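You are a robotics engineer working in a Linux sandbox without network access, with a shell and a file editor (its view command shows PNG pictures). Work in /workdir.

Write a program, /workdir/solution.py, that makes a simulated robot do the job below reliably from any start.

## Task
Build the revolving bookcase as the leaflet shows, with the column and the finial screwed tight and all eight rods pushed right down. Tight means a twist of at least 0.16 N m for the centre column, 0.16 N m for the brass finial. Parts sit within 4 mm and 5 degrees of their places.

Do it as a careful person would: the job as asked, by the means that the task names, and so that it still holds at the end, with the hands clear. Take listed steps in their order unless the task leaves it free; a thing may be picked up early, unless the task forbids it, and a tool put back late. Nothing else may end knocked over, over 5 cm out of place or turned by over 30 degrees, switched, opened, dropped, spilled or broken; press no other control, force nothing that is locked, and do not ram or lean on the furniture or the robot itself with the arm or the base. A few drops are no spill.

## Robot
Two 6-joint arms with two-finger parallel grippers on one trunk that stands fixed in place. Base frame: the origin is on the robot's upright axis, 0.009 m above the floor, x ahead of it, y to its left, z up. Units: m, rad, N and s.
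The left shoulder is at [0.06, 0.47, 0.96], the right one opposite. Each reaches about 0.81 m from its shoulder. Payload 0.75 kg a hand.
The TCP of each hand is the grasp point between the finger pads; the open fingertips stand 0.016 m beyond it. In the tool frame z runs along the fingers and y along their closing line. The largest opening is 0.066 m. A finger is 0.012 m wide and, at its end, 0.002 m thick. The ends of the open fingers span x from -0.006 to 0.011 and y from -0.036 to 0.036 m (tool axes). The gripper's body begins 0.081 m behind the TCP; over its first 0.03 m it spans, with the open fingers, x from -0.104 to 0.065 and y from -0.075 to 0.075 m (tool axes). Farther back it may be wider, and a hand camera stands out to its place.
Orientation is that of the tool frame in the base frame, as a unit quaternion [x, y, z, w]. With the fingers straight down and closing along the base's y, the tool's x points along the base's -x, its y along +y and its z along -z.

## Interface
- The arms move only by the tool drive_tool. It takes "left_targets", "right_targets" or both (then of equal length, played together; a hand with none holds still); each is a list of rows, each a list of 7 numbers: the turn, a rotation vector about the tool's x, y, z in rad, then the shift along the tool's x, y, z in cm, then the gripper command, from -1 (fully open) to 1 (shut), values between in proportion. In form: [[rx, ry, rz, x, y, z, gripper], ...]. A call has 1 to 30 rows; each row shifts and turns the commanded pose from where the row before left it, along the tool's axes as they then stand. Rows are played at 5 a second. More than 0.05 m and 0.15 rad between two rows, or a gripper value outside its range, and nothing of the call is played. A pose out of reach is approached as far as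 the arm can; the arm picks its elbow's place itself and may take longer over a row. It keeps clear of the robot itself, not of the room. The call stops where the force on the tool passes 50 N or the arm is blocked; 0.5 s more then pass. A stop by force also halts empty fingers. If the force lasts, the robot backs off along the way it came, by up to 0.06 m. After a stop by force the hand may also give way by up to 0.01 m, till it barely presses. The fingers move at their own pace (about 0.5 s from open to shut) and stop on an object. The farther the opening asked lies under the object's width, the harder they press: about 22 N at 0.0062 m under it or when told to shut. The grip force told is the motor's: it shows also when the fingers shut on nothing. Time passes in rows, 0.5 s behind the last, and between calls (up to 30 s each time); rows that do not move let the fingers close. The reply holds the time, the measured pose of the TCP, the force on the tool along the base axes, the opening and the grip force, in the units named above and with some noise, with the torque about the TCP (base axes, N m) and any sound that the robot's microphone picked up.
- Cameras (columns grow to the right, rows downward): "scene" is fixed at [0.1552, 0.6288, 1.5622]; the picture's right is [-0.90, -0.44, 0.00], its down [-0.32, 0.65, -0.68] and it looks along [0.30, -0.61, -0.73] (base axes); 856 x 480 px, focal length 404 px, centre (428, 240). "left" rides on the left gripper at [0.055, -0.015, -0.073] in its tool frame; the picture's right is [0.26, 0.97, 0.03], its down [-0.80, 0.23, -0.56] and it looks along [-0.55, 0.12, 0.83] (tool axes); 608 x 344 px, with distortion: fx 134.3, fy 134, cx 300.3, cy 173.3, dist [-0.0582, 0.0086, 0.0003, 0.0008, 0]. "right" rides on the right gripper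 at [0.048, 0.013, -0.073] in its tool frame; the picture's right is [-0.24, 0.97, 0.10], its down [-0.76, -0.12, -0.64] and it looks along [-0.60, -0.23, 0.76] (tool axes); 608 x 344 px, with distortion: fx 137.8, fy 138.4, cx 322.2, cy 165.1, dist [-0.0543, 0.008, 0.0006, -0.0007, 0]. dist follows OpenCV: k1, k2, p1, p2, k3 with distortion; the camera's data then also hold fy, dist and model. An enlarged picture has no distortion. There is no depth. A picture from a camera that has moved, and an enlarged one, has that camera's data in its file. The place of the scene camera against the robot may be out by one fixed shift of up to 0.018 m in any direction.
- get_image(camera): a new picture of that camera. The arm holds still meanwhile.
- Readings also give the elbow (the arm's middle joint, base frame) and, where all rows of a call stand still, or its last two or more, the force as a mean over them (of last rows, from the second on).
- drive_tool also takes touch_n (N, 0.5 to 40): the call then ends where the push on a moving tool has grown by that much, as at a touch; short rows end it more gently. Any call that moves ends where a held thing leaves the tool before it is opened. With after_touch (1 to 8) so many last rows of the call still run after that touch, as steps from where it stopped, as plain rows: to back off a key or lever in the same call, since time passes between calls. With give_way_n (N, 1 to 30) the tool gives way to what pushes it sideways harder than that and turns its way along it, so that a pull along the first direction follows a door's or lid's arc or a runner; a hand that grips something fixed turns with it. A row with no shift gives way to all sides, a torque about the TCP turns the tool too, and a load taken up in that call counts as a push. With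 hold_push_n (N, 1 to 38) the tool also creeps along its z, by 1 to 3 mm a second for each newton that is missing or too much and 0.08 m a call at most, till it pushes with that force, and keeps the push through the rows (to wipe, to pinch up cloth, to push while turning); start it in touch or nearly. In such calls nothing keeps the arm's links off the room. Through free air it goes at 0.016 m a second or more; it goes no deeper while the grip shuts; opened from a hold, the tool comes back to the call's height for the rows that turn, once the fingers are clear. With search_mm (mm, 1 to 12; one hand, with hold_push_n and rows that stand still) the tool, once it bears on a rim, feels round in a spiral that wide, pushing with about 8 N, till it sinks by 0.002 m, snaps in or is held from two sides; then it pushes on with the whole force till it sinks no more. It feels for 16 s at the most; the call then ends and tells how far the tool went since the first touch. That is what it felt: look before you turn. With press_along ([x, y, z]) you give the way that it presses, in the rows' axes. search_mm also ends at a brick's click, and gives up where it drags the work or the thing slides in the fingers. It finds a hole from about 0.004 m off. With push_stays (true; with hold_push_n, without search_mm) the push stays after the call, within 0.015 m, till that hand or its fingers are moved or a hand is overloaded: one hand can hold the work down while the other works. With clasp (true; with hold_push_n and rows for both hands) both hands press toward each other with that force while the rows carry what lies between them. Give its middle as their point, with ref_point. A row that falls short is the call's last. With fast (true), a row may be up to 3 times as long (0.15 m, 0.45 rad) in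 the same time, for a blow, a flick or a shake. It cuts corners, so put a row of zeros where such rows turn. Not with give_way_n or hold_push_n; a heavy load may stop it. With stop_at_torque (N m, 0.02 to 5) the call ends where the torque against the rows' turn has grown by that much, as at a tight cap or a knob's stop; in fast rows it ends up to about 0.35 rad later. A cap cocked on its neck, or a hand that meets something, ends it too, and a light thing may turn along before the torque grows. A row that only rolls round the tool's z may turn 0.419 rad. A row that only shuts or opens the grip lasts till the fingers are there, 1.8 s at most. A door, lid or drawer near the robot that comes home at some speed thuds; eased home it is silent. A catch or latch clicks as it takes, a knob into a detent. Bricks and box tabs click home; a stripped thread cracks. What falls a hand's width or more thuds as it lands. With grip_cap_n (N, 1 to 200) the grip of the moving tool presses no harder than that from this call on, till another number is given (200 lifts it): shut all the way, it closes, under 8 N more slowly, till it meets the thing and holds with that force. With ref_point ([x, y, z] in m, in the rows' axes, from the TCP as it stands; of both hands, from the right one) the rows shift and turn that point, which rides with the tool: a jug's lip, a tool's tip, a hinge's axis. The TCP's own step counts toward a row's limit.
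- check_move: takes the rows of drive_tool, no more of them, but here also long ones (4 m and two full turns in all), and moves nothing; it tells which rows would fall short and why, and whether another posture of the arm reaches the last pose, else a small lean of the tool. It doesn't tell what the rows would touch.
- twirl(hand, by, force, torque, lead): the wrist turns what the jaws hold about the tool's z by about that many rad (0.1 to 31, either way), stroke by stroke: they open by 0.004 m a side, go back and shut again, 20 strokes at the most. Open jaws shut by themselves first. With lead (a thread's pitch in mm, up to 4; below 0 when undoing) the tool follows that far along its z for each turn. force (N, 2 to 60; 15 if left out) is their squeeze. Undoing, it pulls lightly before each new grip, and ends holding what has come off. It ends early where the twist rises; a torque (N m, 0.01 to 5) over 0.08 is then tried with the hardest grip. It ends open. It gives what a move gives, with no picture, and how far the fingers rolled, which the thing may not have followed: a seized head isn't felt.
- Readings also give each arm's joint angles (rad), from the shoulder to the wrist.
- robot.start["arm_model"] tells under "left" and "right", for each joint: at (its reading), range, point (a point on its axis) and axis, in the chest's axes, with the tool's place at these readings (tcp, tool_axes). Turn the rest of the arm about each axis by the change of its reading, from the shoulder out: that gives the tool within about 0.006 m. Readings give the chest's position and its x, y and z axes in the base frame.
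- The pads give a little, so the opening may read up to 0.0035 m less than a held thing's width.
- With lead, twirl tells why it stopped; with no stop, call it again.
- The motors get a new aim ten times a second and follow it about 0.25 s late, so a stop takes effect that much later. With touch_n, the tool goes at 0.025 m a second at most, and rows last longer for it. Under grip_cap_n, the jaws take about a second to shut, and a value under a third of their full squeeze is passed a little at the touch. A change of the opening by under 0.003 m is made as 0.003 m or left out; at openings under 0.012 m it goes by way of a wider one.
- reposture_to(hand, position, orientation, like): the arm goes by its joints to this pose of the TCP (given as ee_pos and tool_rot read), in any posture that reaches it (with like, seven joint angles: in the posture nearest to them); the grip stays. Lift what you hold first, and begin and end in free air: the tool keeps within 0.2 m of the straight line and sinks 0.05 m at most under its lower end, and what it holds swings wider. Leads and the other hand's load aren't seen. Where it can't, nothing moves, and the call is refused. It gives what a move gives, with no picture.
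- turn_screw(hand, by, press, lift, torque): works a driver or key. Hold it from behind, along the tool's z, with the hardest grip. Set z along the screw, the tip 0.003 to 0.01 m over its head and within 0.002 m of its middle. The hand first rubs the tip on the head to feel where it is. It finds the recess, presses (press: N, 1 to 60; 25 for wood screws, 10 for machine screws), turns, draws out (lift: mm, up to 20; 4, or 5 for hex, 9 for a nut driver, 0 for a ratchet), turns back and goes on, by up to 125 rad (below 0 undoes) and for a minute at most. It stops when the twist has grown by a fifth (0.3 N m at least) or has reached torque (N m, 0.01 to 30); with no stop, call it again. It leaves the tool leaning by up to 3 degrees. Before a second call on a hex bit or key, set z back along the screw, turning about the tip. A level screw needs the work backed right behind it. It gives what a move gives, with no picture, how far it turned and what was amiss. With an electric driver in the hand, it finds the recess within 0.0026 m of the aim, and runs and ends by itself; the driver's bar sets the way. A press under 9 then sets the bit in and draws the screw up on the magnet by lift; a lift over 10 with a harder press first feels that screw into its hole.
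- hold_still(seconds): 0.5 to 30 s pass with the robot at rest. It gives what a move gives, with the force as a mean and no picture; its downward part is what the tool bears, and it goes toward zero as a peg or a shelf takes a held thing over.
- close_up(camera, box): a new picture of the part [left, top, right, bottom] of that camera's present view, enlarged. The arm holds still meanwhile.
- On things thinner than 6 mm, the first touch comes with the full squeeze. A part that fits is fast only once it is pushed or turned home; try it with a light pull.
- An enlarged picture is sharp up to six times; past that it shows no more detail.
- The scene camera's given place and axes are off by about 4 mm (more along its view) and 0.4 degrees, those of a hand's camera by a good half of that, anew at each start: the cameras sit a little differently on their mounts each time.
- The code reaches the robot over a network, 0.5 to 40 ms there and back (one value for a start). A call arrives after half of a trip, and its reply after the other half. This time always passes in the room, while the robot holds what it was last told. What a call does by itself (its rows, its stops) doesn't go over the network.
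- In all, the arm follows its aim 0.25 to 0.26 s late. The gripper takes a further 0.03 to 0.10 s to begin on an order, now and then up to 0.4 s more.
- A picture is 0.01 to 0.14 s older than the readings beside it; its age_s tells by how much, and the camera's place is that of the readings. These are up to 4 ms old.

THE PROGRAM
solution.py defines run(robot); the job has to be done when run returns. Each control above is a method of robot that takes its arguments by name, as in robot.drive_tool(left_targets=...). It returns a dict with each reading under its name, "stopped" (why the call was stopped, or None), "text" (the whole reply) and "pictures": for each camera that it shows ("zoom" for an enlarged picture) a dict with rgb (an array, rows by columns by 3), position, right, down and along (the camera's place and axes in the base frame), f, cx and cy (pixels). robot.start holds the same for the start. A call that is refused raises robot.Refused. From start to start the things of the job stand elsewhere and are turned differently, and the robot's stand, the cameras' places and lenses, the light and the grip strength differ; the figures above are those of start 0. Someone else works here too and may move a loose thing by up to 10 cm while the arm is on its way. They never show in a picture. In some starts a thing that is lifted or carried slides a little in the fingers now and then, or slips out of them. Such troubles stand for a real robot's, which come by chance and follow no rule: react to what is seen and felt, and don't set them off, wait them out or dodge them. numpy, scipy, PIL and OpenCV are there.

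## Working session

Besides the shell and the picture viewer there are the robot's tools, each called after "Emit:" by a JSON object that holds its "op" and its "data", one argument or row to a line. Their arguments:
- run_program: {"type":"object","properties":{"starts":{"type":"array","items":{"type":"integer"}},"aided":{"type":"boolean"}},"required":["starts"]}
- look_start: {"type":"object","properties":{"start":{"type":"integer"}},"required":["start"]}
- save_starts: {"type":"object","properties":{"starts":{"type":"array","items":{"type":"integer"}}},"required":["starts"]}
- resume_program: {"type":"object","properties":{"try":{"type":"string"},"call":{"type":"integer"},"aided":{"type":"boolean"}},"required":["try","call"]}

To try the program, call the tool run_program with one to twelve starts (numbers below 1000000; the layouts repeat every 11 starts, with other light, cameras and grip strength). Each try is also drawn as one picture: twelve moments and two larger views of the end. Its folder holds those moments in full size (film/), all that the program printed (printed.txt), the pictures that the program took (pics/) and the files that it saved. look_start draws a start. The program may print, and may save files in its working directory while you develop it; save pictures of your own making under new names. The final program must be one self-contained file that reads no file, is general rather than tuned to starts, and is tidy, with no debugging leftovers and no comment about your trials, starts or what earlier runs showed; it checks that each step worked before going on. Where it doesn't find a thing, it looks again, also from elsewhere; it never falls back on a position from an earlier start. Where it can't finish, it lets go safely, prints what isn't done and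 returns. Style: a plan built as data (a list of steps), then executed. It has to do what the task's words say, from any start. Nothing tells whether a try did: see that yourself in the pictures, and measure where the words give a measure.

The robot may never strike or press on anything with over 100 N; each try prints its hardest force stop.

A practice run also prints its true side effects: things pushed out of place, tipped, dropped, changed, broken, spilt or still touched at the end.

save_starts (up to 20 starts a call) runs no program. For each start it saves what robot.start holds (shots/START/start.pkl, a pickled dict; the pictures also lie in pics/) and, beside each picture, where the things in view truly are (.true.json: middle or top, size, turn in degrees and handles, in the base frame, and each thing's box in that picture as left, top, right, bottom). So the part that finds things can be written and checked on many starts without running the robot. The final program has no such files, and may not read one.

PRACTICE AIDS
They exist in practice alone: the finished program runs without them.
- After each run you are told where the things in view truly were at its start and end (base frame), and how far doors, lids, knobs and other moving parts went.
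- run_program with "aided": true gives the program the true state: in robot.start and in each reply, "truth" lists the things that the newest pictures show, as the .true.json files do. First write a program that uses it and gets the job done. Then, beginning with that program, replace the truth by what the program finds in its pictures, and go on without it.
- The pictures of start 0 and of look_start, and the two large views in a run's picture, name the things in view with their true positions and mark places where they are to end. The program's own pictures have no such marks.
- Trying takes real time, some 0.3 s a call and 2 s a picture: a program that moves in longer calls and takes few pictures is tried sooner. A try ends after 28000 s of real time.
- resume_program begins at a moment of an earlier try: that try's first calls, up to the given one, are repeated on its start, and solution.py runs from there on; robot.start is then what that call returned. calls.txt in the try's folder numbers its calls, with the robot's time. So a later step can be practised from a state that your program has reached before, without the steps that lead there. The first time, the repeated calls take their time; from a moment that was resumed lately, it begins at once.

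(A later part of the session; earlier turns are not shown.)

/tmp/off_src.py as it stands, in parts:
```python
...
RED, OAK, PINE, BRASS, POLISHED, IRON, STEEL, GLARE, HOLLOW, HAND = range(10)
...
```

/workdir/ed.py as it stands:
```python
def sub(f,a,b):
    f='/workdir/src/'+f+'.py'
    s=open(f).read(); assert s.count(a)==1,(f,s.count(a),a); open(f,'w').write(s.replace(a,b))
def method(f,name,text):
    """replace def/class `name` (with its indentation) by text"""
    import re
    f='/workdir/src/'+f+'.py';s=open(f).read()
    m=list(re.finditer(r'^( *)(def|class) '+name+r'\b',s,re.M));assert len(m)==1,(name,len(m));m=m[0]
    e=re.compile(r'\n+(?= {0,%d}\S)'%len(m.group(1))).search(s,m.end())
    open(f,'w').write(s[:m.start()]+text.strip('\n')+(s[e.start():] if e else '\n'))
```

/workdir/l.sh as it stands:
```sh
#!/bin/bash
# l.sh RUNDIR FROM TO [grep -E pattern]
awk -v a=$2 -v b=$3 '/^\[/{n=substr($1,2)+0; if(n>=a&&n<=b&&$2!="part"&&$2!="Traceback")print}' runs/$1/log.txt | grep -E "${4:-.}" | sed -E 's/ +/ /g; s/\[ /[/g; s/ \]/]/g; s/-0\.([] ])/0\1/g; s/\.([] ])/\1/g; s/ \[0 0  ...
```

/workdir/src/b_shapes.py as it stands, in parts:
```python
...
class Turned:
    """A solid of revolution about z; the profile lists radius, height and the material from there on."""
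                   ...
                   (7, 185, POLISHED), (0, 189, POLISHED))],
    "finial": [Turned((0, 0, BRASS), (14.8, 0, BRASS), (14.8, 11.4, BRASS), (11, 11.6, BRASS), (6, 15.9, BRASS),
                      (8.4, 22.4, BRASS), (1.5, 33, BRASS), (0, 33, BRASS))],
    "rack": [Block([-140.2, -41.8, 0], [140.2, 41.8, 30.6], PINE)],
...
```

```bash
cd /workdir && cat > e1.py <<'E'
from ed import *
sub('b_shapes','''[Turned((0, 0, BRASS), (14.8, 0, BRASS), (14.8, 11.4, BRASS), (11, 11.6, BRASS), (6, 15.9, BRASS),
                      (8.4, 22.4, BRASS), (1.5, 33, BRASS), (0, 33, BRASS))]''','''[Turned((0, 0, POLISHED), (14.5, 0, POLISHED), (14.5, 12.5, POLISHED), (13.5, 12.5, POLISHED),
                      (6, 18, POLISHED), (8.5, 23, POLISHED), (1.6, 31.5, POLISHED), (0, 31.5, POLISHED))]''')
E
python3 e1.py; for k in shelf top rack stand foot column ring finial; do echo -n "$k: "; cat runs/*/log.txt | grep -a " search $k " | sed -E "s/.*$k \(?'?([0-9.]+|None).*/\1/" | sort -u | head -8 | tr '\n' ' '; echo; done; ./l.sh 028_start11 1037 1058 'shelf|top|jaws'; ./l.sh 028_start11 1179 1226 'rod|trim|glide|top'| cut -c1-120; cat fake_extra.py
```

```text
shelf: 0.84 0.85 0.86 0.88 0.89 
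top: 0.83 0.87 0.88 0.89 0.91 0.92 0.94 0.95 
rack: 0.70 0.74 0.76 0.79 0.81 0.84 
stand: 0.60 0.62 0.65 0.66 0.68 0.88 None 
foot: 0.76 0.79 0.82 0.83 0.87 0.90 
column: 0.69 0.79 0.85 0.88 0.90 0.92 0.94 
ring: 0.82 0.84 0.91 0.92 0.93 0.94 None 
finial: 0.72 0.74 0.79 0.81 0.83 
[1048] jaws left 12.3 moved F [-.7 1.5 .2]
[1053] jaws left 34.3 moved [0 0 .1] F [.2 -.2 0]
[1056] obs scene shelf .80 (.80 n264 s1.5) [-.9 -.2 0] [0 0 2.1]
[1056] obs right shelf .70 (.70 n210 s1.5) (.67 n210 s1.2) [-.2 -.1 0]
[1058] obs scene top .85 (.85 n176 s1.4) [-.3 .4 0] [-.1 -.1 .6]
[1058] obs right top .58 (.58 n176 s2.8) (.56 n183 s2.0) [.1 0 .1] [-.3 -.1 .1]
[1181] obs right rod .90 (.90 n156 s.6) [-.6 .9 0] [.3 .2 0]
[1182] obs scene rod .98 (.98 n174 s.9) [.3 -.6 0] [-.2 -.1 0]
[1183] obs left rod .99 (.99 n87 s.7) [.1 -.4 0] [-.1 0 0]
[1185] glide right [221.8 -25.9 976.3] miss [-.8 .3 .7] [.1 0 -.1] F [.6 1.1 1] w 12.3 
[1189] obs right rod .82 (.82 n135 s.5) [-.1 -.4 0] [-.1 0 0]
[1190] obs scene rod .95 (.95 n122 s.6) [-.1 0 0]
[1191] obs left rod .93 (.93 n96 s1.3) [-.2 .1 .1]
[1200] trim 9 off [-3.7 3.3 8]
[1206] obs right rod .81 (.78 n136 s6.0) (.81 n138 s.9) [-5.8 2.9 .9] [1.1 1.9 -1]
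[1207] obs scene rod .83 (.83 n130 s1.2) [-.2 0 -.7] [-.2 0 .4]
[1208] obs left rod .91 (.91 n87 s2.5) [.5 -.8 .2] [-.2 -.1 .1]
[1209] glide right [221.4 -25.5 976.1] miss [-2.1 2.2 1.7] [.3 -.2 .3] F [-1.8 2.6 -1.7] w 12.3 
[1210] glide right [221.4 -25.5 976.1] miss [-2.6 2.7 1.5] [.4 0 .3] F [-.7 2.5 -1.5] w 12.3 
[1211] glide right [221.4 -25.5 976.1] miss [-1.7 .5 .7] [.1 -.1 .2] F [-.3 2 -1.6] w 12.3 
[1215] obs right rod .88 (.88 n138 s1.3) [.2 -1.8 0] [-.6 0 -.1]
[1216] obs scene rod .80 (.80 n120 s1.0) [0 0 -.2] [-.1 0 .1]
[1217] obs left rod .93 (.93 n96 s.9) [0 -.1 .1]
[1220] trim 3 off [.9 2.9 8.4]
[1226] obs right rod .89 (.89 n122 s1.8) [.1 -2.3 0] [-.7 0 -.1]
_sink=Arm.sink
def _fs(s,goal,force=8,swinging=False):
    _sink(s,goal if swinging else shifted(goal,2*MM*EZ),force,swinging);return swinging
Arm.sink=_fs
Arm.press=lambda s,f,roll=0:(s.send([s.joints+roll*ROLL]),setattr(s,'twist',0 if f else .3))
```

```bash
cd /workdir && wc -l src/*.py && cat build.py
```

```text
   105 src/a_geom.py
   236 src/b_shapes.py
   178 src/b_tree.py
   268 src/c_vision.py
    78 src/d_kin.py
   213 src/e_arm.py
   157 src/f_scene.py
   173 src/g_plan.py
   400 src/h_hands.py
   372 src/i_job.py
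  2180 total
"""build.py [final] [last=N] [ck=path] [loose=N setbacks allowed] [first=step] [x=extra.py]"""
import sys,glob,base64,zlib
a=dict((x.split('=')+[1])[:2] for x in sys.argv[1:])
s=''.join(open(f).read() for f in sorted(glob.glob('/workdir/src/*.py')))
if 'final' not in a:
    s+=open('/workdir/z_dev.py').read()
    s+='\nLAST=%s\nSTRICT=%s\nRESUME=%r\n'%(a.get('last',99),'%s\nFIRST=%s'%(a.get('loose',0),a.get('first',0)),base64.b64encode(zlib.compress(open(a['ck'],'rb').read())) if 'ck' in a else None)
    if 'x' in a: s+=open(a['x']).read()
compile(s,'solution.py','exec')
open('/workdir/solution.py','w').write(s)
```

```bash
cd /workdir && cat src/i_job.py
```

```text
# ---------------------------------------------------------------- the job

LANDMARKS = ("shelf", "top", "rack", "stand", "foot")
SMALL_PARTS = ("column", "ring", "finial")
SCREWED = ("column", "finial")
SWEEP = 156 * MM


def from_stretch(points, a, b):
    """Level distances of points from the stretch between a and b."""
    run, offsets = (b - a)[:2], (points - a)[..., :2]
    share = np.clip(offsets @ run / max(run @ run, 1e-9), 0, 1)
    return np.linalg.norm(offsets - share[..., None] * run, axis=-1)


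class Job:
    """The steps of the build. Each one checks its own result and may be run again after a setback."""

    def __init__(self, robot):
        self.robot, self.scene = robot, Scene(robot)
        self.hands = Hands(self.scene)
        self.belief, self.pilot = self.scene.belief, self.hands.pilot
        self.bare, self.site, self.wanted = None, None, None

    def find(self, part, tiles):
        """Looks for a part, or a holder with what stands in it, anywhere in some close-ups; tells whether it is there."""
        scene = self.scene
        content, slots = HOLDERS.get(part.kind, (None, ()))
        inside = [other for other in scene.parts if other.parent is part]
        slots = () if part in scene.parts else slots
        places = [slot[:3, 3] for slot in slots] + [part.local(other.place) for other in inside if content]
        fit = scene.search(part.filled(places) if places else part, tiles, [part, *inside])
        if fit:
            scene.rest(part, fit.found.frame, spread([15, 15, 0.1], [0, 0, 4]))
            for slot in slots:
                scene.put(Body(content), part, part.seat(slot), spread([1.2, 0.7, 0.7], [1.2, 1.2 * (content == "rod"), 0.5]))
            scene.observe(fit.view, part)
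        return bool(fit)

    def vantages(self):
        """Sets of close-ups of the table: with the arms parked, and then from either hand held over it."""
        scene = self.scene
        self.hands.employ(None)
        yield scene.tiles(scene.camera)
        for out, arm in itertools.product((0.1, 0.4), scene.arms):
            spot = np.array([0.42, arm.side * out, scene.height])
            self.hands.employ(arm)
            goals, joints = self.pilot.gaze_poses(arm, spot, (0.36, 0.46), (0, 0.8))
            self.pilot.face(arm, spot[None], goals, joints, -10 * goals[:, 2, 3])
            yield scene.tiles(arm.camera, spot[:2] + [[-0.23, -0.26], [0.29, 0.26]])
            yield scene.tiles(scene.camera)

    def seek(self, part):
        if not any(self.find(part, tiles) for tiles in self.vantages()):
            raise Setback(f"the {part.kind} is nowhere to be seen")

    def missing(self):
        return (Body(kind, size=self.belief.size) for kind in LANDMARKS + SMALL_PARTS if not self.scene.every(kind))

    def survey(self):
        """Finds what the scene camera shows, and looks further only while there is too little to calibrate on."""
        for tiles in self.vantages():
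            for part in self.missing():
                self.find(part, tiles)
            if sum(part.kind in LANDMARKS for part in self.missing()) < 2:
                return
        raise Setback("too few parts are to be seen")

    def gather(self):
        for part in self.missing():
            self.seek(part)
        self.hands.employ(None)
        for part in self.scene.parts:
            self.scene.look(self.scene.camera, part)
        self.bare = self.scene.bare_table()

    def calibrate(self):
        """Looks at the large parts from many postures, which tells where each arm and camera truly is."""
        scene = self.scene
        for arm in scene.arms:
            self.hands.employ(arm)
            near = sorted((part for part in scene.parts if part.kind in LANDMARKS), key=lambda part: norm(part.place - arm.shoulder))[:3]
            for count, roll in enumerate((0, 0, 0, 1.2, -1.2, 1.2, -1.2, 1.2, -1.2)):
                try:
                    self.pilot.inspect(arm, near[count % 3], (0.24, 0.36), (-0.2, 0.9), (roll - 0.4, roll + 0.4), 60 * MM)
                except Setback:
                    continue
                for part in near[count % 3:] + near[:count % 3]:
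                    scene.look(arm.camera, part, self.hands.leeway(part) if count > 2 else None)
            if self.belief.doubt(arm.tool, near[0], arm.tool.place)[3:].max() > 0.6 * DEG:
                raise Setback(f"the {arm.name} hand's camera saw too little")

    def choose_site(self, arm):
        """Where the bookcase revolves freely, both arms reach it and the given one gets right over its axis."""
        scene, sweep = self.scene, SWEEP * self.belief.size
        sites = np.stack(np.meshgrid(np.arange(0.19 + sweep, 0.5, 0.004), np.arange(-0.2, 0.2, 0.004), [scene.height]), -1).reshape(-1, 3)
        cost = 30 * np.maximum(away(sites, arm.shoulder) - 0.522, 0) + away(sites, scene.other(arm).shoulder)
        for kind, radius, weight in (("rack", sweep + 0.015, 30), ("stand", sweep + 0.015, 30), ("top", 0.1, 60), ("top", sweep + 0.01, 3)):
            cost += weight * np.maximum(radius - scene.the(kind).distance(sites), 0)
        return sites[cost.argmin()]

    def free_spots(self, part):
        """Where a part can stand on the table, clear of the others."""
        spots = self.bare * [1, 1, 0] + self.scene.height * EZ
        if part.kind in SMALL_PARTS:
            points, gap = np.outer([0, 0.04], EZ), 55 * MM
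        else:
            points, gap = skin_of(part, part.frame) - part.place, 15 * MM
        room = self.pilot.gaps(spots[:, None] + points, 0, [other for other in self.scene.parts if other is not part])
        return spots[(room > gap) & (spots[:, 0] + points[:, 0].min() - gap > 0.19)]

    def fetch(self, part, goals, rise, liking=None, **wishes):
        """Takes a part in a way that gets it to one of the goals, if need be by standing it elsewhere first."""
        self.wanted = part
        for arm in self.scene.arms:
            if arm.load:
                move = arm.load is part and self.hands.regoal(arm, goals, rise)
                if move:
                    return move
                self.hands.put_back()
        move = self.hands.plan(part, goals, rise, liking, **wishes)
        if move is None and part.kind not in ("partition", "rod"):
            spots = pose(self.free_spots(part))
            onward = self.hands.onward(part, spots, goals[::1 + len(goals) // 200], rise, liking)
            stops = (spots[:, None] @ ANY_TURN).reshape(-1, 4, 4)
            relay = self.hands.plan(part, stops, 80 * MM, extra=np.repeat(onward, len(ANY_TURN)))
            if relay:
                self.hands.take(part, relay)
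                self.hands.set_down(relay, stops[relay.choice])
                move = self.hands.plan(part, goals, rise, liking, **wishes)
        if move is None:
            raise Setback(f"the {part.kind} is out of reach")
        self.hands.take(part, move)
        return move

    def make_room(self):
        """Stands aside what is in the bookcase's way. What is screwed on goes to the arm that has more room for it."""
        scene, size = self.scene, self.belief.size
        spots = self.free_spots(scene.the("column"))
        arm = max(scene.arms, key=lambda arm: (away(spots, arm.shoulder) < 0.45).sum())
        self.site = site = self.choose_site(arm)

        def leeway(points, kind):
            track = from_stretch(points, scene.the("foot").place, site) - 0.081 * size
            return np.minimum(track, away(points, site) - SWEEP * size - 0.025) if kind in SCREWED else track

        for kind in ("shelf", "column", "finial", "ring"):
            part = scene.the(kind)
            stranded = kind in SCREWED and away(part.place, arm.shoulder) > 0.55
            if leeway(skin_of(part, part.frame), kind).min() < 0.012 or stranded or tilt(part.frame) > 1:
                spots, stance = self.free_spots(part), upright(np.zeros(3), part.yaw)
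                reach = np.min([away(spots, one.shoulder) for one in ([arm] if kind in SCREWED else scene.arms)], axis=0)
                spots = spots[(leeway(spots[:, None] + skin_of(part, stance), kind).min(1) > 0.025) & (reach < 0.53) & (reach > 0.26)]
                goals = (pose(spots)[:, None] @ (ANY_TURN if kind in SMALL_PARTS else stance)).reshape(-1, 4, 4)
                move = self.fetch(part, goals, 80 * MM, extra=2 * away(goals[:, :3, 3], part.place))
                self.hands.set_down(move, goals[move.choice])

    def draw_foot(self):
        """Slides the foot, which is too heavy to lift, to the site; one finger pushes on the spindle."""
        foot = self.wanted = self.scene.the("foot")
        for _ in range(5):
            shift = level(self.site - foot.place)
            if norm(shift) < 7 * MM:
                self.hands.focus = foot.place + np.outer([0.06, 0.22], EZ), self.scene.parts
                return
            across = foot.frame[:3, :3].T @ np.cross(EZ, unit(shift))
            move = self.hands.plan(foot, shifted(foot.frame, shift)[None], 60 * MM, lambda axes: 8 * (axes[:, :, 1] @ across) ** 2)
            if move is None:
                raise Setback("the foot is out of reach")
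            self.hands.seize(foot, move)
            self.hands.drag(foot, move, shift)
        raise Setback("the foot does not come")

    def fetch_for(self, part, host, seats, depth, **wishes):
        """Takes a part to the best of the seats, which are given in the host's mm; returns the move and that seat as a node."""
        move = self.fetch(part, host.seat(seats), (depth + 22) * MM, **wishes)
        return move, Node(inverse(host.frame) @ host.seat(seats[move.choice]), host)

    def stack(self, kind, host, height, depth, turns=ANY_TURN):
        """Threads a part onto the bookcase's axis."""
        part, host = self.scene.the(kind), self.scene.the(host)
        if part.parent is not host:
            move, goal = self.fetch_for(part, host, pose(height * EZ) @ turns, depth)
            self.hands.bring(move.arm, goal, depth * MM * host.size)
            self.hands.lower(move.arm, goal, depth * MM * host.size)
            self.hands.release(move, goal, (depth + 15) * MM)
        self.hands.examine(part)

    @property
    def station(self):
        """The bearing, from the bookcase's axis, at which rods go in: between the robot and the arm that fetches them."""
        arm = min(self.scene.arms, key=lambda arm: away(self.scene.the("stand").place, arm.shoulder))
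        return bearing(arm.shoulder - self.site) + arm.side * 45 * DEG

    def stack_board(self, kind, host, height, depth):
        """The shelf goes on with a pair of rod holes at the station, and the top square with it."""
        yaw = self.station - bearing(ROD_HOLES[:2].sum(0)) if kind == "shelf" else self.scene.the("shelf").yaw
        self.stack(kind, host, height, depth, upright(np.zeros(3), yaw - self.scene.the(host).yaw) @ QUARTERS)

    def screw(self, kind, host, height):
        hands, part, host = self.hands, self.scene.the(kind), self.scene.the(host)
        if part.parent is host:
            move = self.regrip(part, plumb)
        else:
            move, goal = self.fetch_for(part, host, pose((height + 6.5) * EZ) @ ANY_TURN, 5, liking=plumb)
            hands.start_thread(move.arm, goal)
            self.scene.put(part, host, shifted(goal.frame, -1 * MM * EZ), SEATED)
        hands.let_go(move.arm, move.handle, 5 * MM)
        hands.tighten(part, move)
        self.scene.put(part, host, host.seat(pose(height * EZ)), spread([0.3, 0.3, 2], 0.3))
        hands.review(move.arm)
        hands.examine(part)

    def regrip(self, part, liking):
        move = self.hands.plan(part, part.frame[None], 30 * MM, liking)
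        if move is None:
            raise Setback(f"the {part.kind} is out of reach")
        self.hands.seize(part, move)
        return move

    def fitted(self, kind):
        return [part for part in self.scene.every(kind) if part.parent is self.scene.the("shelf")]

    def vacant(self, kind, places):
        """Which of the places in the shelf hold no part of that kind yet."""
        return np.array([all(away(place, part.place) > 12 * MM for part in self.fitted(kind)) for place in self.scene.the("shelf").at(places)])

    def next_of(self, kind):
        """Of the parts of a kind that are still to go in, the nearest to an arm."""
        left = [part for part in self.scene.every(kind) if part.parent is not self.scene.the("shelf")]
        return min(left, key=lambda part: min(away(part.place, arm.shoulder) - (part is arm.load) for arm in self.scene.arms))

    def slot_partition(self, number):
        """Brings a partition in from the side, just over the shelf, and lowers it into a groove that is turned within reach."""
        if len(self.fitted("partition")) >= number:
            return
        hands, shelf, part = self.hands, self.scene.the("shelf"), self.next_of("partition")
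        grooves = shifted(GROOVES[self.vacant("partition", GROOVES[:, :3, 3])], 8 * EZ)
        seats = np.r_[grooves, grooves @ QUARTERS[2]]

        def asides():
            return shelf.seat(np.r_[grooves, grooves])[:, :3, :3] @ [22 * MM, 22 * MM, 0]

        def manner(arm, tools):
            return hands.effort(arm, shifted(tools, np.repeat(asides(), len(tools) // len(seats), 0)), 35 * MM)

        def cost_after(angle):
            hands.spin(angle)
            trial = hands.plan(part, shelf.seat(seats), 30 * MM, manner=manner)
            hands.spin(-angle)
            return (trial.cost if trial else 99) + 0.4 * abs(angle)

        angle = min([0, np.pi / 2, -np.pi / 2], key=cost_after) if self.fitted("partition") else 0
        if angle:
            hands.revolve(self.fitted("partition"), angle)
        move, goal = self.fetch_for(part, shelf, seats, 8.5, manner=manner)
        hands.bring(move.arm, goal, 8.5 * MM, asides()[move.choice])
        hands.lower(move.arm, goal, 8.5 * MM)
        hands.release(move, goal, 50 * MM)

    def straighten(self):
        """Stands up any partition that leans in its groove."""
        hands = self.hands
        for part in self.fitted("partition"):
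            for attempt in itertools.count():
                self.belief.loosen(part, spread(0, [1, 0, 0]))
                hands.examine(part)
                if tilt(part.offset) < 1.2 * DEG:
                    break
                if attempt == 3:
                    raise Setback("a partition does not stand upright")
                move = self.regrip(part, lambda axes: 300 * axes[:, 2, 1] ** 2)
                part.offset = upright(part.offset[:3, 3], bearing(part.offset[:, 0]))
                hands.square(move.arm, move.handle, part.frame @ move.hold)
                hands.let_go(move.arm, move.handle, 50 * MM)
                hands.review(move.arm)

    def thread_rod(self, rod):
        """Turns a vacant hole to the station and feeds a rod's tip through the top board there."""
        hands, shelf, top = self.hands, self.scene.the("shelf"), self.scene.the("top")
        holes = ROD_HOLES[self.vacant("rod", ROD_HOLES)]
        offsets = np.array([wrap(self.station - shelf.yaw - bearing(hole)) for hole in holes])
        nearest = np.abs(offsets).argmin()
        if len(holes) == len(ROD_HOLES):
            pair = apply(upright(shelf.place, self.station - bearing(ROD_HOLES[:2].sum(0))), ROD_HOLES[:2] * shelf.size * MM)
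            hands.focus = np.concatenate([pair + height * EZ for height in (0.03, 0.1, 0.22)]), self.scene.every("rod")
        elif abs(offsets[nearest]) > 30 * DEG and rod.parent in self.scene.parts:
            hands.revolve(self.fitted("rod"), offsets[np.abs(offsets - offsets[nearest]) < 0.4].mean())
        outward = unit(level(shelf.at(holes[nearest]) - shelf.place))
        mouth = ROD_HOLES[away(top.at(ROD_HOLES), shelf.at(holes[nearest])).argmin()]
        move, goal = self.fetch_for(rod, top, pose(mouth) @ ANY_TURN, 10, manner=lambda arm, tools: (
            4 * (1 - (tools[:, :3, 1] @ outward) ** 2) + hands.effort(arm, tools, -0.17)))
        hands.bring(move.arm, goal, 10 * MM)
        hands.lower(move.arm, goal, 10 * MM, 4 * MM)
        hands.origin = Node(shifted(goal.offset, -158 * MM * top.size * EZ), top), move

    def insert_rod(self, number):
        if len(self.fitted("rod")) >= number:
            return
        hands, shelf, top, rod = self.hands, self.scene.the("shelf"), self.scene.the("top"), self.next_of("rod")
        if (rod.parent if rod.parent in self.scene.parts else hands.origin[0].parent) is not top:
            self.thread_rod(rod)
        hole = ROD_HOLES[away(shelf.at(ROD_HOLES), rod.place).argmin()]
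        move, goal = self.fetch_for(rod, shelf, pose(hole + 6 * EZ) @ ANY_TURN, 10)
        top.offset = top.offset @ upright(np.zeros(3), wrap(shelf.yaw - top.yaw, np.pi / 2))
        hands.lower(move.arm, goal, 10 * MM, 5 * MM)
        move.arm.press(12.0)
        hands.sight(move.arm)
        move.arm.ease()
        hands.release(move, goal, 40 * MM)
        hands.examine(rod)

    def recover(self):
        """Frees the hand after a setback, and finds the wanted part again unless that is still held."""
        scene, hands, part = self.scene, self.hands, self.wanted
        for arm in scene.arms:
            if arm.name not in hands.posts:
                hands.disengage(arm)
        if part is None or any(arm.load for arm in scene.arms):
            return
        if getattr(part.parent, "kind", None) in HOLDERS or part.parent is scene.table:
            try:
                hands.confirm(part)
            except Setback:
                self.seek(part if part.parent is scene.table else part.parent)

    def stand_down(self):
        """Lets go of everything safely and clears the hands away."""
        for arm in self.scene.arms:
            with contextlib.suppress(Setback):
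                if arm.load:
                    self.hands.put_back()
        with contextlib.suppress(Setback):
            self.hands.employ(None)

    def attempt(self, step):
        for _ in range(6):
            try:
                step.action(self, *step.arguments)
                return True
            except Setback as setback:
                print(f"{step.title}: {setback}")
            with contextlib.suppress(Setback):
                self.recover()
        return False


Step = namedtuple("Step", "title action arguments", defaults=[()])
PLAN = [
    Step("find the parts", Job.survey),
    Step("calibrate the arms", Job.calibrate),
    Step("find the hidden parts", Job.gather),
    Step("make room", Job.make_room),
    Step("foot within reach", Job.draw_foot),
    Step("ring on the spindle", Job.stack, ("ring", "foot", 26, 62.5)),
    Step("shelf on the spindle", Job.stack_board, ("shelf", "foot", 36, 52.5)),
    Step("column screwed tight", Job.screw, ("column", "foot", 76)),
    *(Step(f"partition {n} in its groove", Job.slot_partition, (n,)) for n in range(1, 5)),
    Step("partitions upright", Job.straighten),
    Step("top board on the pin", Job.stack_board, ("top", "column", 130, 40)),
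    *(Step(f"rod {n} pushed down", Job.insert_rod, (n,)) for n in range(1, 9)),
    Step("finial screwed tight", Job.screw, ("finial", "column", 158)),
]


def run(robot):
    job = Job(robot)
    undone = list(itertools.dropwhile(job.attempt, PLAN))
    job.stand_down()
    print("Not done: " + "; ".join(step.title for step in undone) if undone else "The bookcase is built.")
```

```bash
cd /workdir && cat src/h_hands.py
```

```text
# ---------------------------------------------------------------- taking, carrying and setting down

Handle = namedtuple("Handle", "spots pad width opening leans cants", defaults=[(0,)])
Move = namedtuple("Move", "cost arm handle hold choice")

STANDING = {
    "foot": Handle([(0, 0, 48)], (2, 6), 12, 44, range(0, 61, 10)),
    "ring": Handle([(0, 0, 6)], (3, 13), 42, 64, range(-10, 31, 10)),
    "shelf": Handle([(0, 0, 27)], (3, 13), 38, 64, range(-10, 51, 10)),
    "column": Handle([(0, 0, 114)], (1, 13), 35.4, 62, range(-10, 51, 10)),
    "partition": Handle([(x, 0, 134) for x in (-44, -22, 0, 22, 44)], (3, 13), 8, 32, range(-70, 71, 10), range(-25, 26, 5)),
    "top": Handle([(0, 0, 18)], (3, 13), 37.4, 64, range(-10, 41, 10)),
    "rod": Handle([(0, 0, 180)], (3, 13), 14, 34, range(-10, 61, 10)),
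    "finial": Handle([(0, 0, 7)], (1, 13), 29.6, 54, range(-10, 31, 10)),
}
LYING = {
    "column": Handle([(0, 0, 74)], (3, 8), 29.7, 58, [*range(-90, -44, 15), *range(45, 91, 15)]),
}
IN_GRIP = spread([1, 0.3, 1], [1.2, 2, 1])
SLIPPED = spread([2, 0.3, 3], [2, 6, 3])
SEATED = spread([0.3, 0.3, 0.7], [0.4, 0.4, 2])
LOOSE = {
    ("shelf", "foot"): spread(0.3, [0.3, 0.3, 6]),
    ("top", "column"): spread(0.3, [0.2, 0.2, 6]),
    ("partition", "shelf"): spread([0.5, 0.5, 2], [3, 0.7, 0.2]),
    ("rod", "shelf"): spread([1, 1, 4], [1.5, 1.5, 0]),
}
STROKE, PITCH, TIGHT = 2.3, 1.4 * MM, 0.18
SPINS = np.arange(0, 360, 15) * DEG
ANY_TURN = pose(axes=rotations(2, SPINS))


def holds_on(part, frame, liking=None):
    """The handle of a part that rests at a frame, the tool poses on it in the part's frame, and what each costs."""
    lying = tilt(frame) > 1
    handle = (LYING if lying else STANDING)[part.kind]
    spins = [bearing(-frame[2, :3])] if lying else [0, np.pi] if part.kind == "partition" else SPINS
    spot, spin, lean, cant = (grid.ravel() for grid in np.meshgrid(
        range(len(handle.spots)), spins, np.array(handle.leans) * DEG, np.array(handle.cants) * DEG))
    axes = rotations(2, spin + np.pi * (lying & (lean < 0))) @ rotations(1, -lean) @ rotations(0, cant) @ POINTING_DOWN
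    spots = np.array(handle.spots)[spot] * part.size * MM
    cost = 0.8 * lean ** 2 + 40 * cant ** 2 + 600 * spots[:, 0] ** 2
    return handle, pose(spots - axes @ pad(handle), axes), cost + (liking(axes) if liking else 0)


def squeezed(holds, handle):
    """The holds once the part is free, and the fingers have pressed it nearly square with them."""
    cant = np.arcsin(holds[..., 1, 2] * holds[..., 1, 1].round()) * (len(handle.cants) > 1)
    return holds @ pose(pad(handle), rotations(0, cant - np.clip(cant, -5 * DEG, 5 * DEG))) @ pose(-pad(handle))


def plumb(axes):
    """Allows only holds along the part's axis."""
    return np.where(axes[:, 2, 2] < -0.999, 0, np.inf)


def pad(handle):
    return MM * np.array([handle.pad[0], 0, handle.pad[1]])


def tool_for(part, frame, shift=np.zeros(3)):
    """The tool pose that has the held part at a frame."""
    return shifted(frame, shift) @ inverse(part.offset)


def headroom(part, handle):
    """How far over its hold the hand is clear of a part, or the part clear of its holder."""
    return max(50 * MM, part.corners()[:, 2].max() - part.at(handle.spots[0])[2] + 20 * MM)


class Hands:
    """Picks parts up, carries them and lowers them into place."""

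    def __init__(self, scene):
        self.scene, self.belief, self.pilot = scene, scene.belief, Pilot(scene)
        self.focus, self.posts, self.origin = None, {}, None

    def effort(self, arm, tools, rise):
        return 0.5 * sum(awkwardness(arm.linkage.solve(shifted(tools, height * EZ))) for height in (0, rise))

    def crowded(self, arm, tools, cost, rise, part, handle):
        """The costs of the cheapest tool poses, raised where the hand has little room; infinite for the rest."""
        order = np.argsort(cost)[:min(500, np.isfinite(cost).sum())]
        out = np.full(len(cost), np.inf)
        if len(order):
            room = np.min([self.pilot.elbow_room(arm, arm.linkage.solve(shifted(tools[order], height * EZ)), handle.opening * MM, part)
                           for height in (2 * MM, rise / 2, rise)], axis=0)
            out[order] = np.where(room > 7 * MM, cost[order] + ramp(room, 25 * MM, 7 * MM) ** 2, np.inf)
        return out

    def grips(self, arm, part, liking=None):
        """The handle of a part, the holds on it that an arm can take, and what each costs."""
        handle, holds, cost = holds_on(part, part.frame, liking)
        picks, lift = part.frame @ holds, headroom(part, handle)
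        cost = self.crowded(arm, picks, cost + self.effort(arm, picks, lift), lift, part, handle)
        return handle, holds[np.isfinite(cost)], cost[np.isfinite(cost)]

    def plan(self, part, goals, rise, liking=None, extra=0.0, manner=None):
        """The best way to carry a part to one of the goal frames, or None.

        Costs come from the liking for each hold, the extra for each goal and the manner of each last tool pose."""
        moves = []
        for arm in self.scene.arms:
            handle, holds, cost = self.grips(arm, part, liking)
            if len(holds) and len(goals):
                places = (goals[:, None] @ squeezed(holds, handle)).reshape(-1, 4, 4)
                total = np.add.outer(np.broadcast_to(extra, len(goals)), cost).ravel() + self.effort(arm, places, rise)
                total = self.crowded(arm, places, total + (manner(arm, places) if manner else 0), rise, part, handle)
                choice, hold = divmod(int(total.argmin()), len(holds))
                moves.append(Move(total.min(), arm, handle, holds[hold], choice))
        return min((move for move in moves if np.isfinite(move.cost)), key=lambda move: move.cost, default=None)

    def onward(self, part, stops, goals, rise, liking):
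        """For each frame where the part might be stood on its way, the least cost of going on from there."""
        handle, holds, cost = holds_on(part, stops[0], liking)
        return np.min([(self.effort(arm, stops[:, None] @ holds, 80 * MM) + cost
                        + self.effort(arm, goals[:, None] @ holds, rise).min(0)).min(1) for arm in self.scene.arms], axis=0)

    def employ(self, arm):
        """Gives the table to one arm, while the other watches the focus; with none, both park."""
        focus = arm and self.focus
        for other in self.scene.arms:
            if other is not arm and self.posts.get(other.name, other) is not focus:
                self.posts.pop(other.name, None)
                if focus is None:
                    self.pilot.park(other)
                else:
                    self.pilot.watch(other, *focus)
                self.posts[other.name] = focus
        self.posts.pop(arm and arm.name, None)

    def leeway(self, part):
        """What may have moved when a part is not where it was."""
        for arm in self.scene.arms:
            if part is arm.load:
                return part, SLIPPED, arm.tool.frame @ pose(14 * MM * EZ)
        while part.parent is not self.scene.table:
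            if (part.kind, part.parent.kind) in LOOSE:
                return part, LOOSE[part.kind, part.parent.kind], part.frame
            part = part.parent
        return part, SLID, pose(part.ball()[0])

    def confirm(self, part, *cameras):
        """Updates a part from the first camera that shows it, beginning with the given ones."""
        for camera in dict.fromkeys((*cameras, self.scene.camera, *(arm.camera for arm in self.scene.arms))):
            if (self.scene.look(camera, part, self.leeway(part)) or 0) >= TRUSTED:
                return
        raise Setback(f"the {part.kind} is not where it was")

    def examine(self, part):
        """Confirms a part, if need be by going to look at it."""
        arms = sorted(self.scene.arms, key=lambda arm: away(part.place, arm.shoulder))
        for arm in arms * 2:
            try:
                return self.confirm(part, *(one.camera for one in arms))
            except Setback:
                self.employ(arm)
                self.pilot.inspect(arm, part)
        self.confirm(part, arms[-1].camera)

    def seize(self, part, move):
        """Comes down on a part with a look at each stage, and shuts the fingers on it."""
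        arm, handle = move.arm, move.handle
        self.employ(arm)
        arm.opening, lift = handle.opening * MM, headroom(part, handle)
        self.pilot.travel(arm, shifted(part.frame @ move.hold, lift * EZ))
        for height, tolerance in ((0.7 * lift, 4 * MM), (4 * MM, 2.5 * MM)):
            self.confirm(part, arm.camera)
            arm.settle(shifted(part.frame @ move.hold, height * EZ), tolerance)
        self.confirm(part, arm.camera)
        self.pinch(part, arm, handle, apply(part.frame @ move.hold, pad(handle)))

    def pinch(self, part, arm, handle, spot):
        arm.trim(Node(pose(pad(handle)), arm.tool), spot, tolerance=0.7 * MM)
        arm.jaws(0)
        if not -5 * MM < arm.width - handle.width * part.size * MM < 3 * MM:
            arm.jaws(handle.opening * MM)
            raise Setback(f"the fingers missed the {part.kind}")

    def take(self, part, move):
        arm, lift = move.arm, headroom(part, move.handle)
        self.seize(part, move)
        spot = apply(part.frame @ move.hold, pad(move.handle))
        across = arm.tool.frame[:3, 1]
        centred = shifted(part.frame, across * (across @ (arm.tool.place - spot)))
        self.origin = Node(part.offset, part.parent), move
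        self.scene.put(part, arm.tool, centred, IN_GRIP, arm.tool.frame @ pose(pad(move.handle)))
        arm.load = part
        arm.settle(self.pilot.above(arm, lift), 4 * MM)
        righting = inverse(squeezed(move.hold, move.handle)) @ move.hold
        part.offset = righting @ part.offset
        self.belief.loosen(part, np.r_[np.zeros(3), 0.4 * turn_of(righting[:3, :3])], arm.tool.frame @ pose(pad(move.handle)))
        self.sight(arm)

    def drag(self, part, move, shift):
        """Slides a seized part over the table, leading it by as much as it takes."""
        arm, lead, done = move.arm, np.zeros(3), np.zeros(3)
        start, origin = arm.tool.frame, part.frame
        for _ in range(20):
            stage = done + unit(shift - done) * min(norm(shift - done), 25 * MM)
            goal = arm.linkage.solve(shifted(start, stage + lead + 1 * MM * EZ))
            if norm(shift - done) < 3 * MM or norm(lead) > 45 * MM or not np.isfinite(goal).all():
                break
            arm.send([goal + np.sign(goal - arm.joints) * PLAY] * 2, 4 * MM)
            done = arm.tool.place - start[:3, 3]
            lead += (stage - done) * [0.6, 0.6, 0.3]
            done = level(done)
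            self.scene.rest(part, shifted(origin, done), spread([5, 5, 0.1], 0))
        self.let_go(arm, move.handle, 70 * MM)
        self.confirm(part, arm.camera)

    def let_go(self, arm, handle, rise):
        arm.load = None
        arm.ease()
        arm.jaws(handle.opening * MM)
        arm.glide(self.pilot.above(arm, rise))

    def sight(self, arm, host=None):
        """Updates the part in the hand, and the part that is to take it, from every camera that looks their way."""
        scene, part, leeway = self.scene, arm.load, self.leeway(arm.load)
        self.belief.loosen(part, 0.1 * SLIPPED, leeway[2])
        cameras = [arm.camera, scene.camera] + [scene.other(arm).camera] * bool(self.focus)
        if host and max(scene.look(camera, host, self.leeway(host)) or 0 for camera in cameras) < TRUSTED:
            self.review(arm)
        for slip in (SLIPPED, 2.5 * SLIPPED):
            if max(scene.look(camera, part, (part, slip, leeway[2])) or 0 for camera in cameras) >= TRUSTED:
                return
        raise Setback(f"the {part.kind} is not as it was in the fingers")

    def bring(self, arm, goal, depth, aside=np.zeros(3)):
        """Carries the part in the hand to where it begins to enter the goal node, the given depth over it."""
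        self.pilot.travel(arm, tool_for(arm.load, goal.frame, aside + (depth + 22 * MM) * EZ))
        self.sight(arm, goal.parent)
        arm.settle(tool_for(arm.load, goal.frame, aside + (depth + 14 * MM) * EZ), 3 * MM, arm.load)

    def lower(self, arm, goal, depth, slack=2.5 * MM):
        """Feeds the part in the hand down to the goal node. Where it catches, it is lifted a little and aimed anew."""
        part, height = arm.load, depth
        for attempt in range(12):
            nudge = 0.5 * MM * np.sqrt(max(attempt - 1, 0)) * heading(2.4 * attempt)
            arm.settle(tool_for(part, goal.frame, nudge + (height + 6 * MM) * EZ), 2 * MM, part)
            self.sight(arm, goal.parent)
            arm.trim(part, goal.place + nudge + height * EZ, 6 * MM)
            if min(height, depth) < 11 * MM:
                arm.sink(tool_for(part, goal.frame, -2 * MM * EZ), 5.0, swinging=True)
            elif arm.sink(tool_for(part, goal.frame, (height - 2.5 * MM) * EZ), 6.0, swinging=True):
                arm.sink(tool_for(part, goal.frame, nudge - 2 * MM * EZ))
            lowest = arm.joints
            arm.ease()
            self.sight(arm)
            height = (arm.linkage.forward(lowest) @ part.offset)[2, 3] - goal.place[2]
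            if height < slack:
                return
        raise Setback(f"the {part.kind} does not go down")

    def release(self, move, goal, rise):
        """Lets go of a part that has been lowered to its goal, once the hand no longer holds it askew."""
        arm, part = move.arm, move.arm.load
        self.square(arm, move.handle, tool_for(part, goal.frame))
        self.scene.put(part, goal.parent, goal.frame, SEATED)
        self.let_go(arm, move.handle, rise)
        self.review(arm)

    def square(self, arm, handle, tool):
        """Shifts the pads, at their present height, to where the given tool pose has them."""
        pads = Node(pose(pad(handle)), arm.tool)
        arm.trim(pads, pads.place + level(apply(tool, pad(handle)) - pads.place), tolerance=0.7 * MM)

    def regoal(self, arm, goals, rise):
        """The move that takes the part in the hand, as it is now held, to the nearest goal within reach; else None."""
        tools = tool_for(arm.load, goals)
        cost = self.effort(arm, tools, rise) + 5 * np.linalg.norm(tools - arm.tool.frame, axis=(1, 2))
        return self.origin[1]._replace(choice=cost.argmin()) if np.isfinite(cost).any() else None

    def put_back(self):
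        """Returns the part in the hand to where it was taken from."""
        home, move = self.origin
        if home.parent is self.scene.table:
            self.set_down(move, home.frame)
        else:
            self.bring(move.arm, home, 32 * MM)
            self.lower(move.arm, home, 32 * MM, 10 * MM)
            self.release(move, home, 50 * MM)

    def disengage(self, arm):
        """After a setback: draws the hand up, and opens it unless it still carries a part."""
        part = arm.load
        arm.ease()
        if part and arm.width < max(self.origin[1].handle.width - 12, 2.5) * MM:
            home, arm.load = self.origin[0], None
            self.scene.put(part, home.parent, home.frame, spread([2, 2, 0.5], [1, 1, 2]))
        if not arm.load:
            arm.jaws(max(arm.opening, min(arm.width + 22 * MM, WIDEST)))
        arm.glide(self.pilot.above(arm, 15 * MM if arm.load else 50 * MM))

    def review(self, arm):
        """Looks how far the bookcase slid, and its boards turned, under the hand."""
        scene = self.scene
        self.belief.loosen(scene.the("foot"), 0.1 * SLID)
        for part in self.boards or [scene.the("foot")]:
            self.belief.loosen(part, spread(0, [0, 0, 1.5]))
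            views = [scene.view(camera, part.corners(), 30 * MM) for camera in (scene.camera, scene.other(arm).camera)]
            if max(scene.observe(view, part, self.leeway(part)) or 0 for view in views) < TRUSTED:
                self.reacquire(part, views)

    def reacquire(self, board, views):
        """Finds a board of the bookcase that has turned or slid a long way."""
        start, slid = board.offset, self.leeway(self.scene.the("foot"))
        self.belief.loosen(board, spread(0, [0, 0, 5]))
        for angle in sorted(np.arange(-40, 41, 10) * DEG, key=abs):
            board.offset = start @ upright(np.zeros(3), angle)
            if any((self.scene.observe(view, board, slid) or 0) >= TRUSTED for view in views):
                return
        board.offset = start

    def wind(self, arm, force=0.0):
        """Turns the gripped part clockwise, as far as the wrist goes; tells whether it got tight on the way."""
        stiff = False
        while arm.joints[5] < STROKE - 0.1:
            arm.press(force, min(0.4 if stiff else 0.77, STROKE - arm.joints[5]))
            if stiff and arm.torque[2] > TIGHT:
                return True
            stiff = arm.torque[2] > TIGHT
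        return False

    def start_thread(self, arm, goal):
        """Sets the part in the hand on its thread and gives it a first turn, until it withstands a light pull."""
        part = arm.load
        goal.offset = goal.offset @ upright(np.zeros(3), arm.linkage.solve(tool_for(part, goal.frame))[5] + STROKE)
        for _ in range(4):
            self.bring(arm, goal, 5 * MM)
            self.lower(arm, goal, 5 * MM, 2 * MM)
            self.wind(arm, 5.0)
            height = arm.tool.place[2]
            arm.press(-6.0)
            if arm.tool.place[2] < height + 3 * MM:
                return
            arm.glide(self.pilot.above(arm, 15 * MM))
        raise Setback(f"the {part.kind} does not catch the thread")

    def tighten(self, part, move):
        """Screws a part down, stroke by stroke, with the open fingers already around it."""
        arm, handle = move.arm, move.handle
        for _ in range(11):
            arm.follow(np.linspace(arm.joints, np.r_[arm.joints[:5], -STROKE], 4)[1:])
            self.belief.loosen(part, spread([0, 0, 0.5], 0))
            self.review(arm)
            self.confirm(part, self.scene.other(arm).camera, arm.camera)
            spot, axes = part.at(handle.spots[0]), swing(arm.tool.axis, -EZ) @ arm.tool.frame[:3, :3]
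            arm.settle(pose(spot - axes @ pad(handle) + 2 * MM * EZ, axes), 2.5 * MM)
            self.pinch(part, arm, handle, spot)
            tight = self.wind(arm)
            part.offset = shifted(part.offset, -PITCH * (arm.joints[5] + STROKE) / (2 * np.pi) * EZ)
            self.let_go(arm, handle, headroom(part, handle) if tight else 5 * MM)
            if tight:
                return
        raise Setback(f"the {part.kind} does not get tight")

    def revolve(self, parts, angle):
        """Turns the bookcase on its foot by one of the given parts."""
        hub, stages = pose(self.scene.the("foot").place), int(np.ceil(abs(angle) / (31 * DEG)))
        arc = hub @ pose(axes=rotations(2, np.linspace(0, angle, 15 * stages + 1))) @ inverse(hub)
        choices = []
        for part, arm in itertools.product(parts, self.scene.arms):
            outward = unit(level(part.place - hub[:3, 3])) @ part.frame[:3, :3]
            handle, holds, cost = self.grips(arm, part, lambda axes: 3 * (axes[:, :, 1] @ outward) ** 2 + 300 * axes[:, 2, 1] ** 2)
            cost = cost + self.effort(arm, arc[::5, None] @ part.frame @ holds, 50 * MM).max(0)
            choices += [(Move(cost[k], arm, handle, holds[k], 0), part) for k in np.flatnonzero(np.isfinite(cost))]
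        if not choices:
            raise Setback("nothing by which to turn the bookcase is within reach")
        move, part = min(choices, key=lambda choice: choice[0].cost)
        self.seize(part, move)
        for stage in np.split(move.arm.linkage.solve(arc[1:] @ move.arm.tool.frame), stages):
            move.arm.follow(stage, 0.3)
            self.spin(angle / stages)
        self.let_go(move.arm, move.handle, 40 * MM)
        self.review(move.arm)

    @property
    def boards(self):
        """The boards that are on the bookcase's axis."""
        return [board for board in map(self.scene.the, ("shelf", "top")) if board.parent in self.scene.parts]

    def spin(self, angle):
        for board in self.boards:
            board.offset = board.offset @ upright(np.zeros(3), angle)

    def set_down(self, move, goal):
        """Stands the part in the hand on the table, and lets go once the table bears it."""
        arm, part = move.arm, move.arm.load
        self.pilot.travel(arm, tool_for(part, goal, 35 * MM * EZ))
        self.sight(arm)
        arm.settle(tool_for(part, goal, 8 * MM * EZ), 3 * MM, part)
        if arm.sink(tool_for(part, goal, -6 * MM * EZ), 5.0):
            raise Setback(f"nothing bears the {part.kind} here")
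        self.scene.rest(part, pose(part.place, goal[:3, :3]), spread([2, 2, 0.1], [0, 0, 2]))
        self.let_go(arm, move.handle, headroom(part, move.handle))
        self.confirm(part, arm.camera)
```

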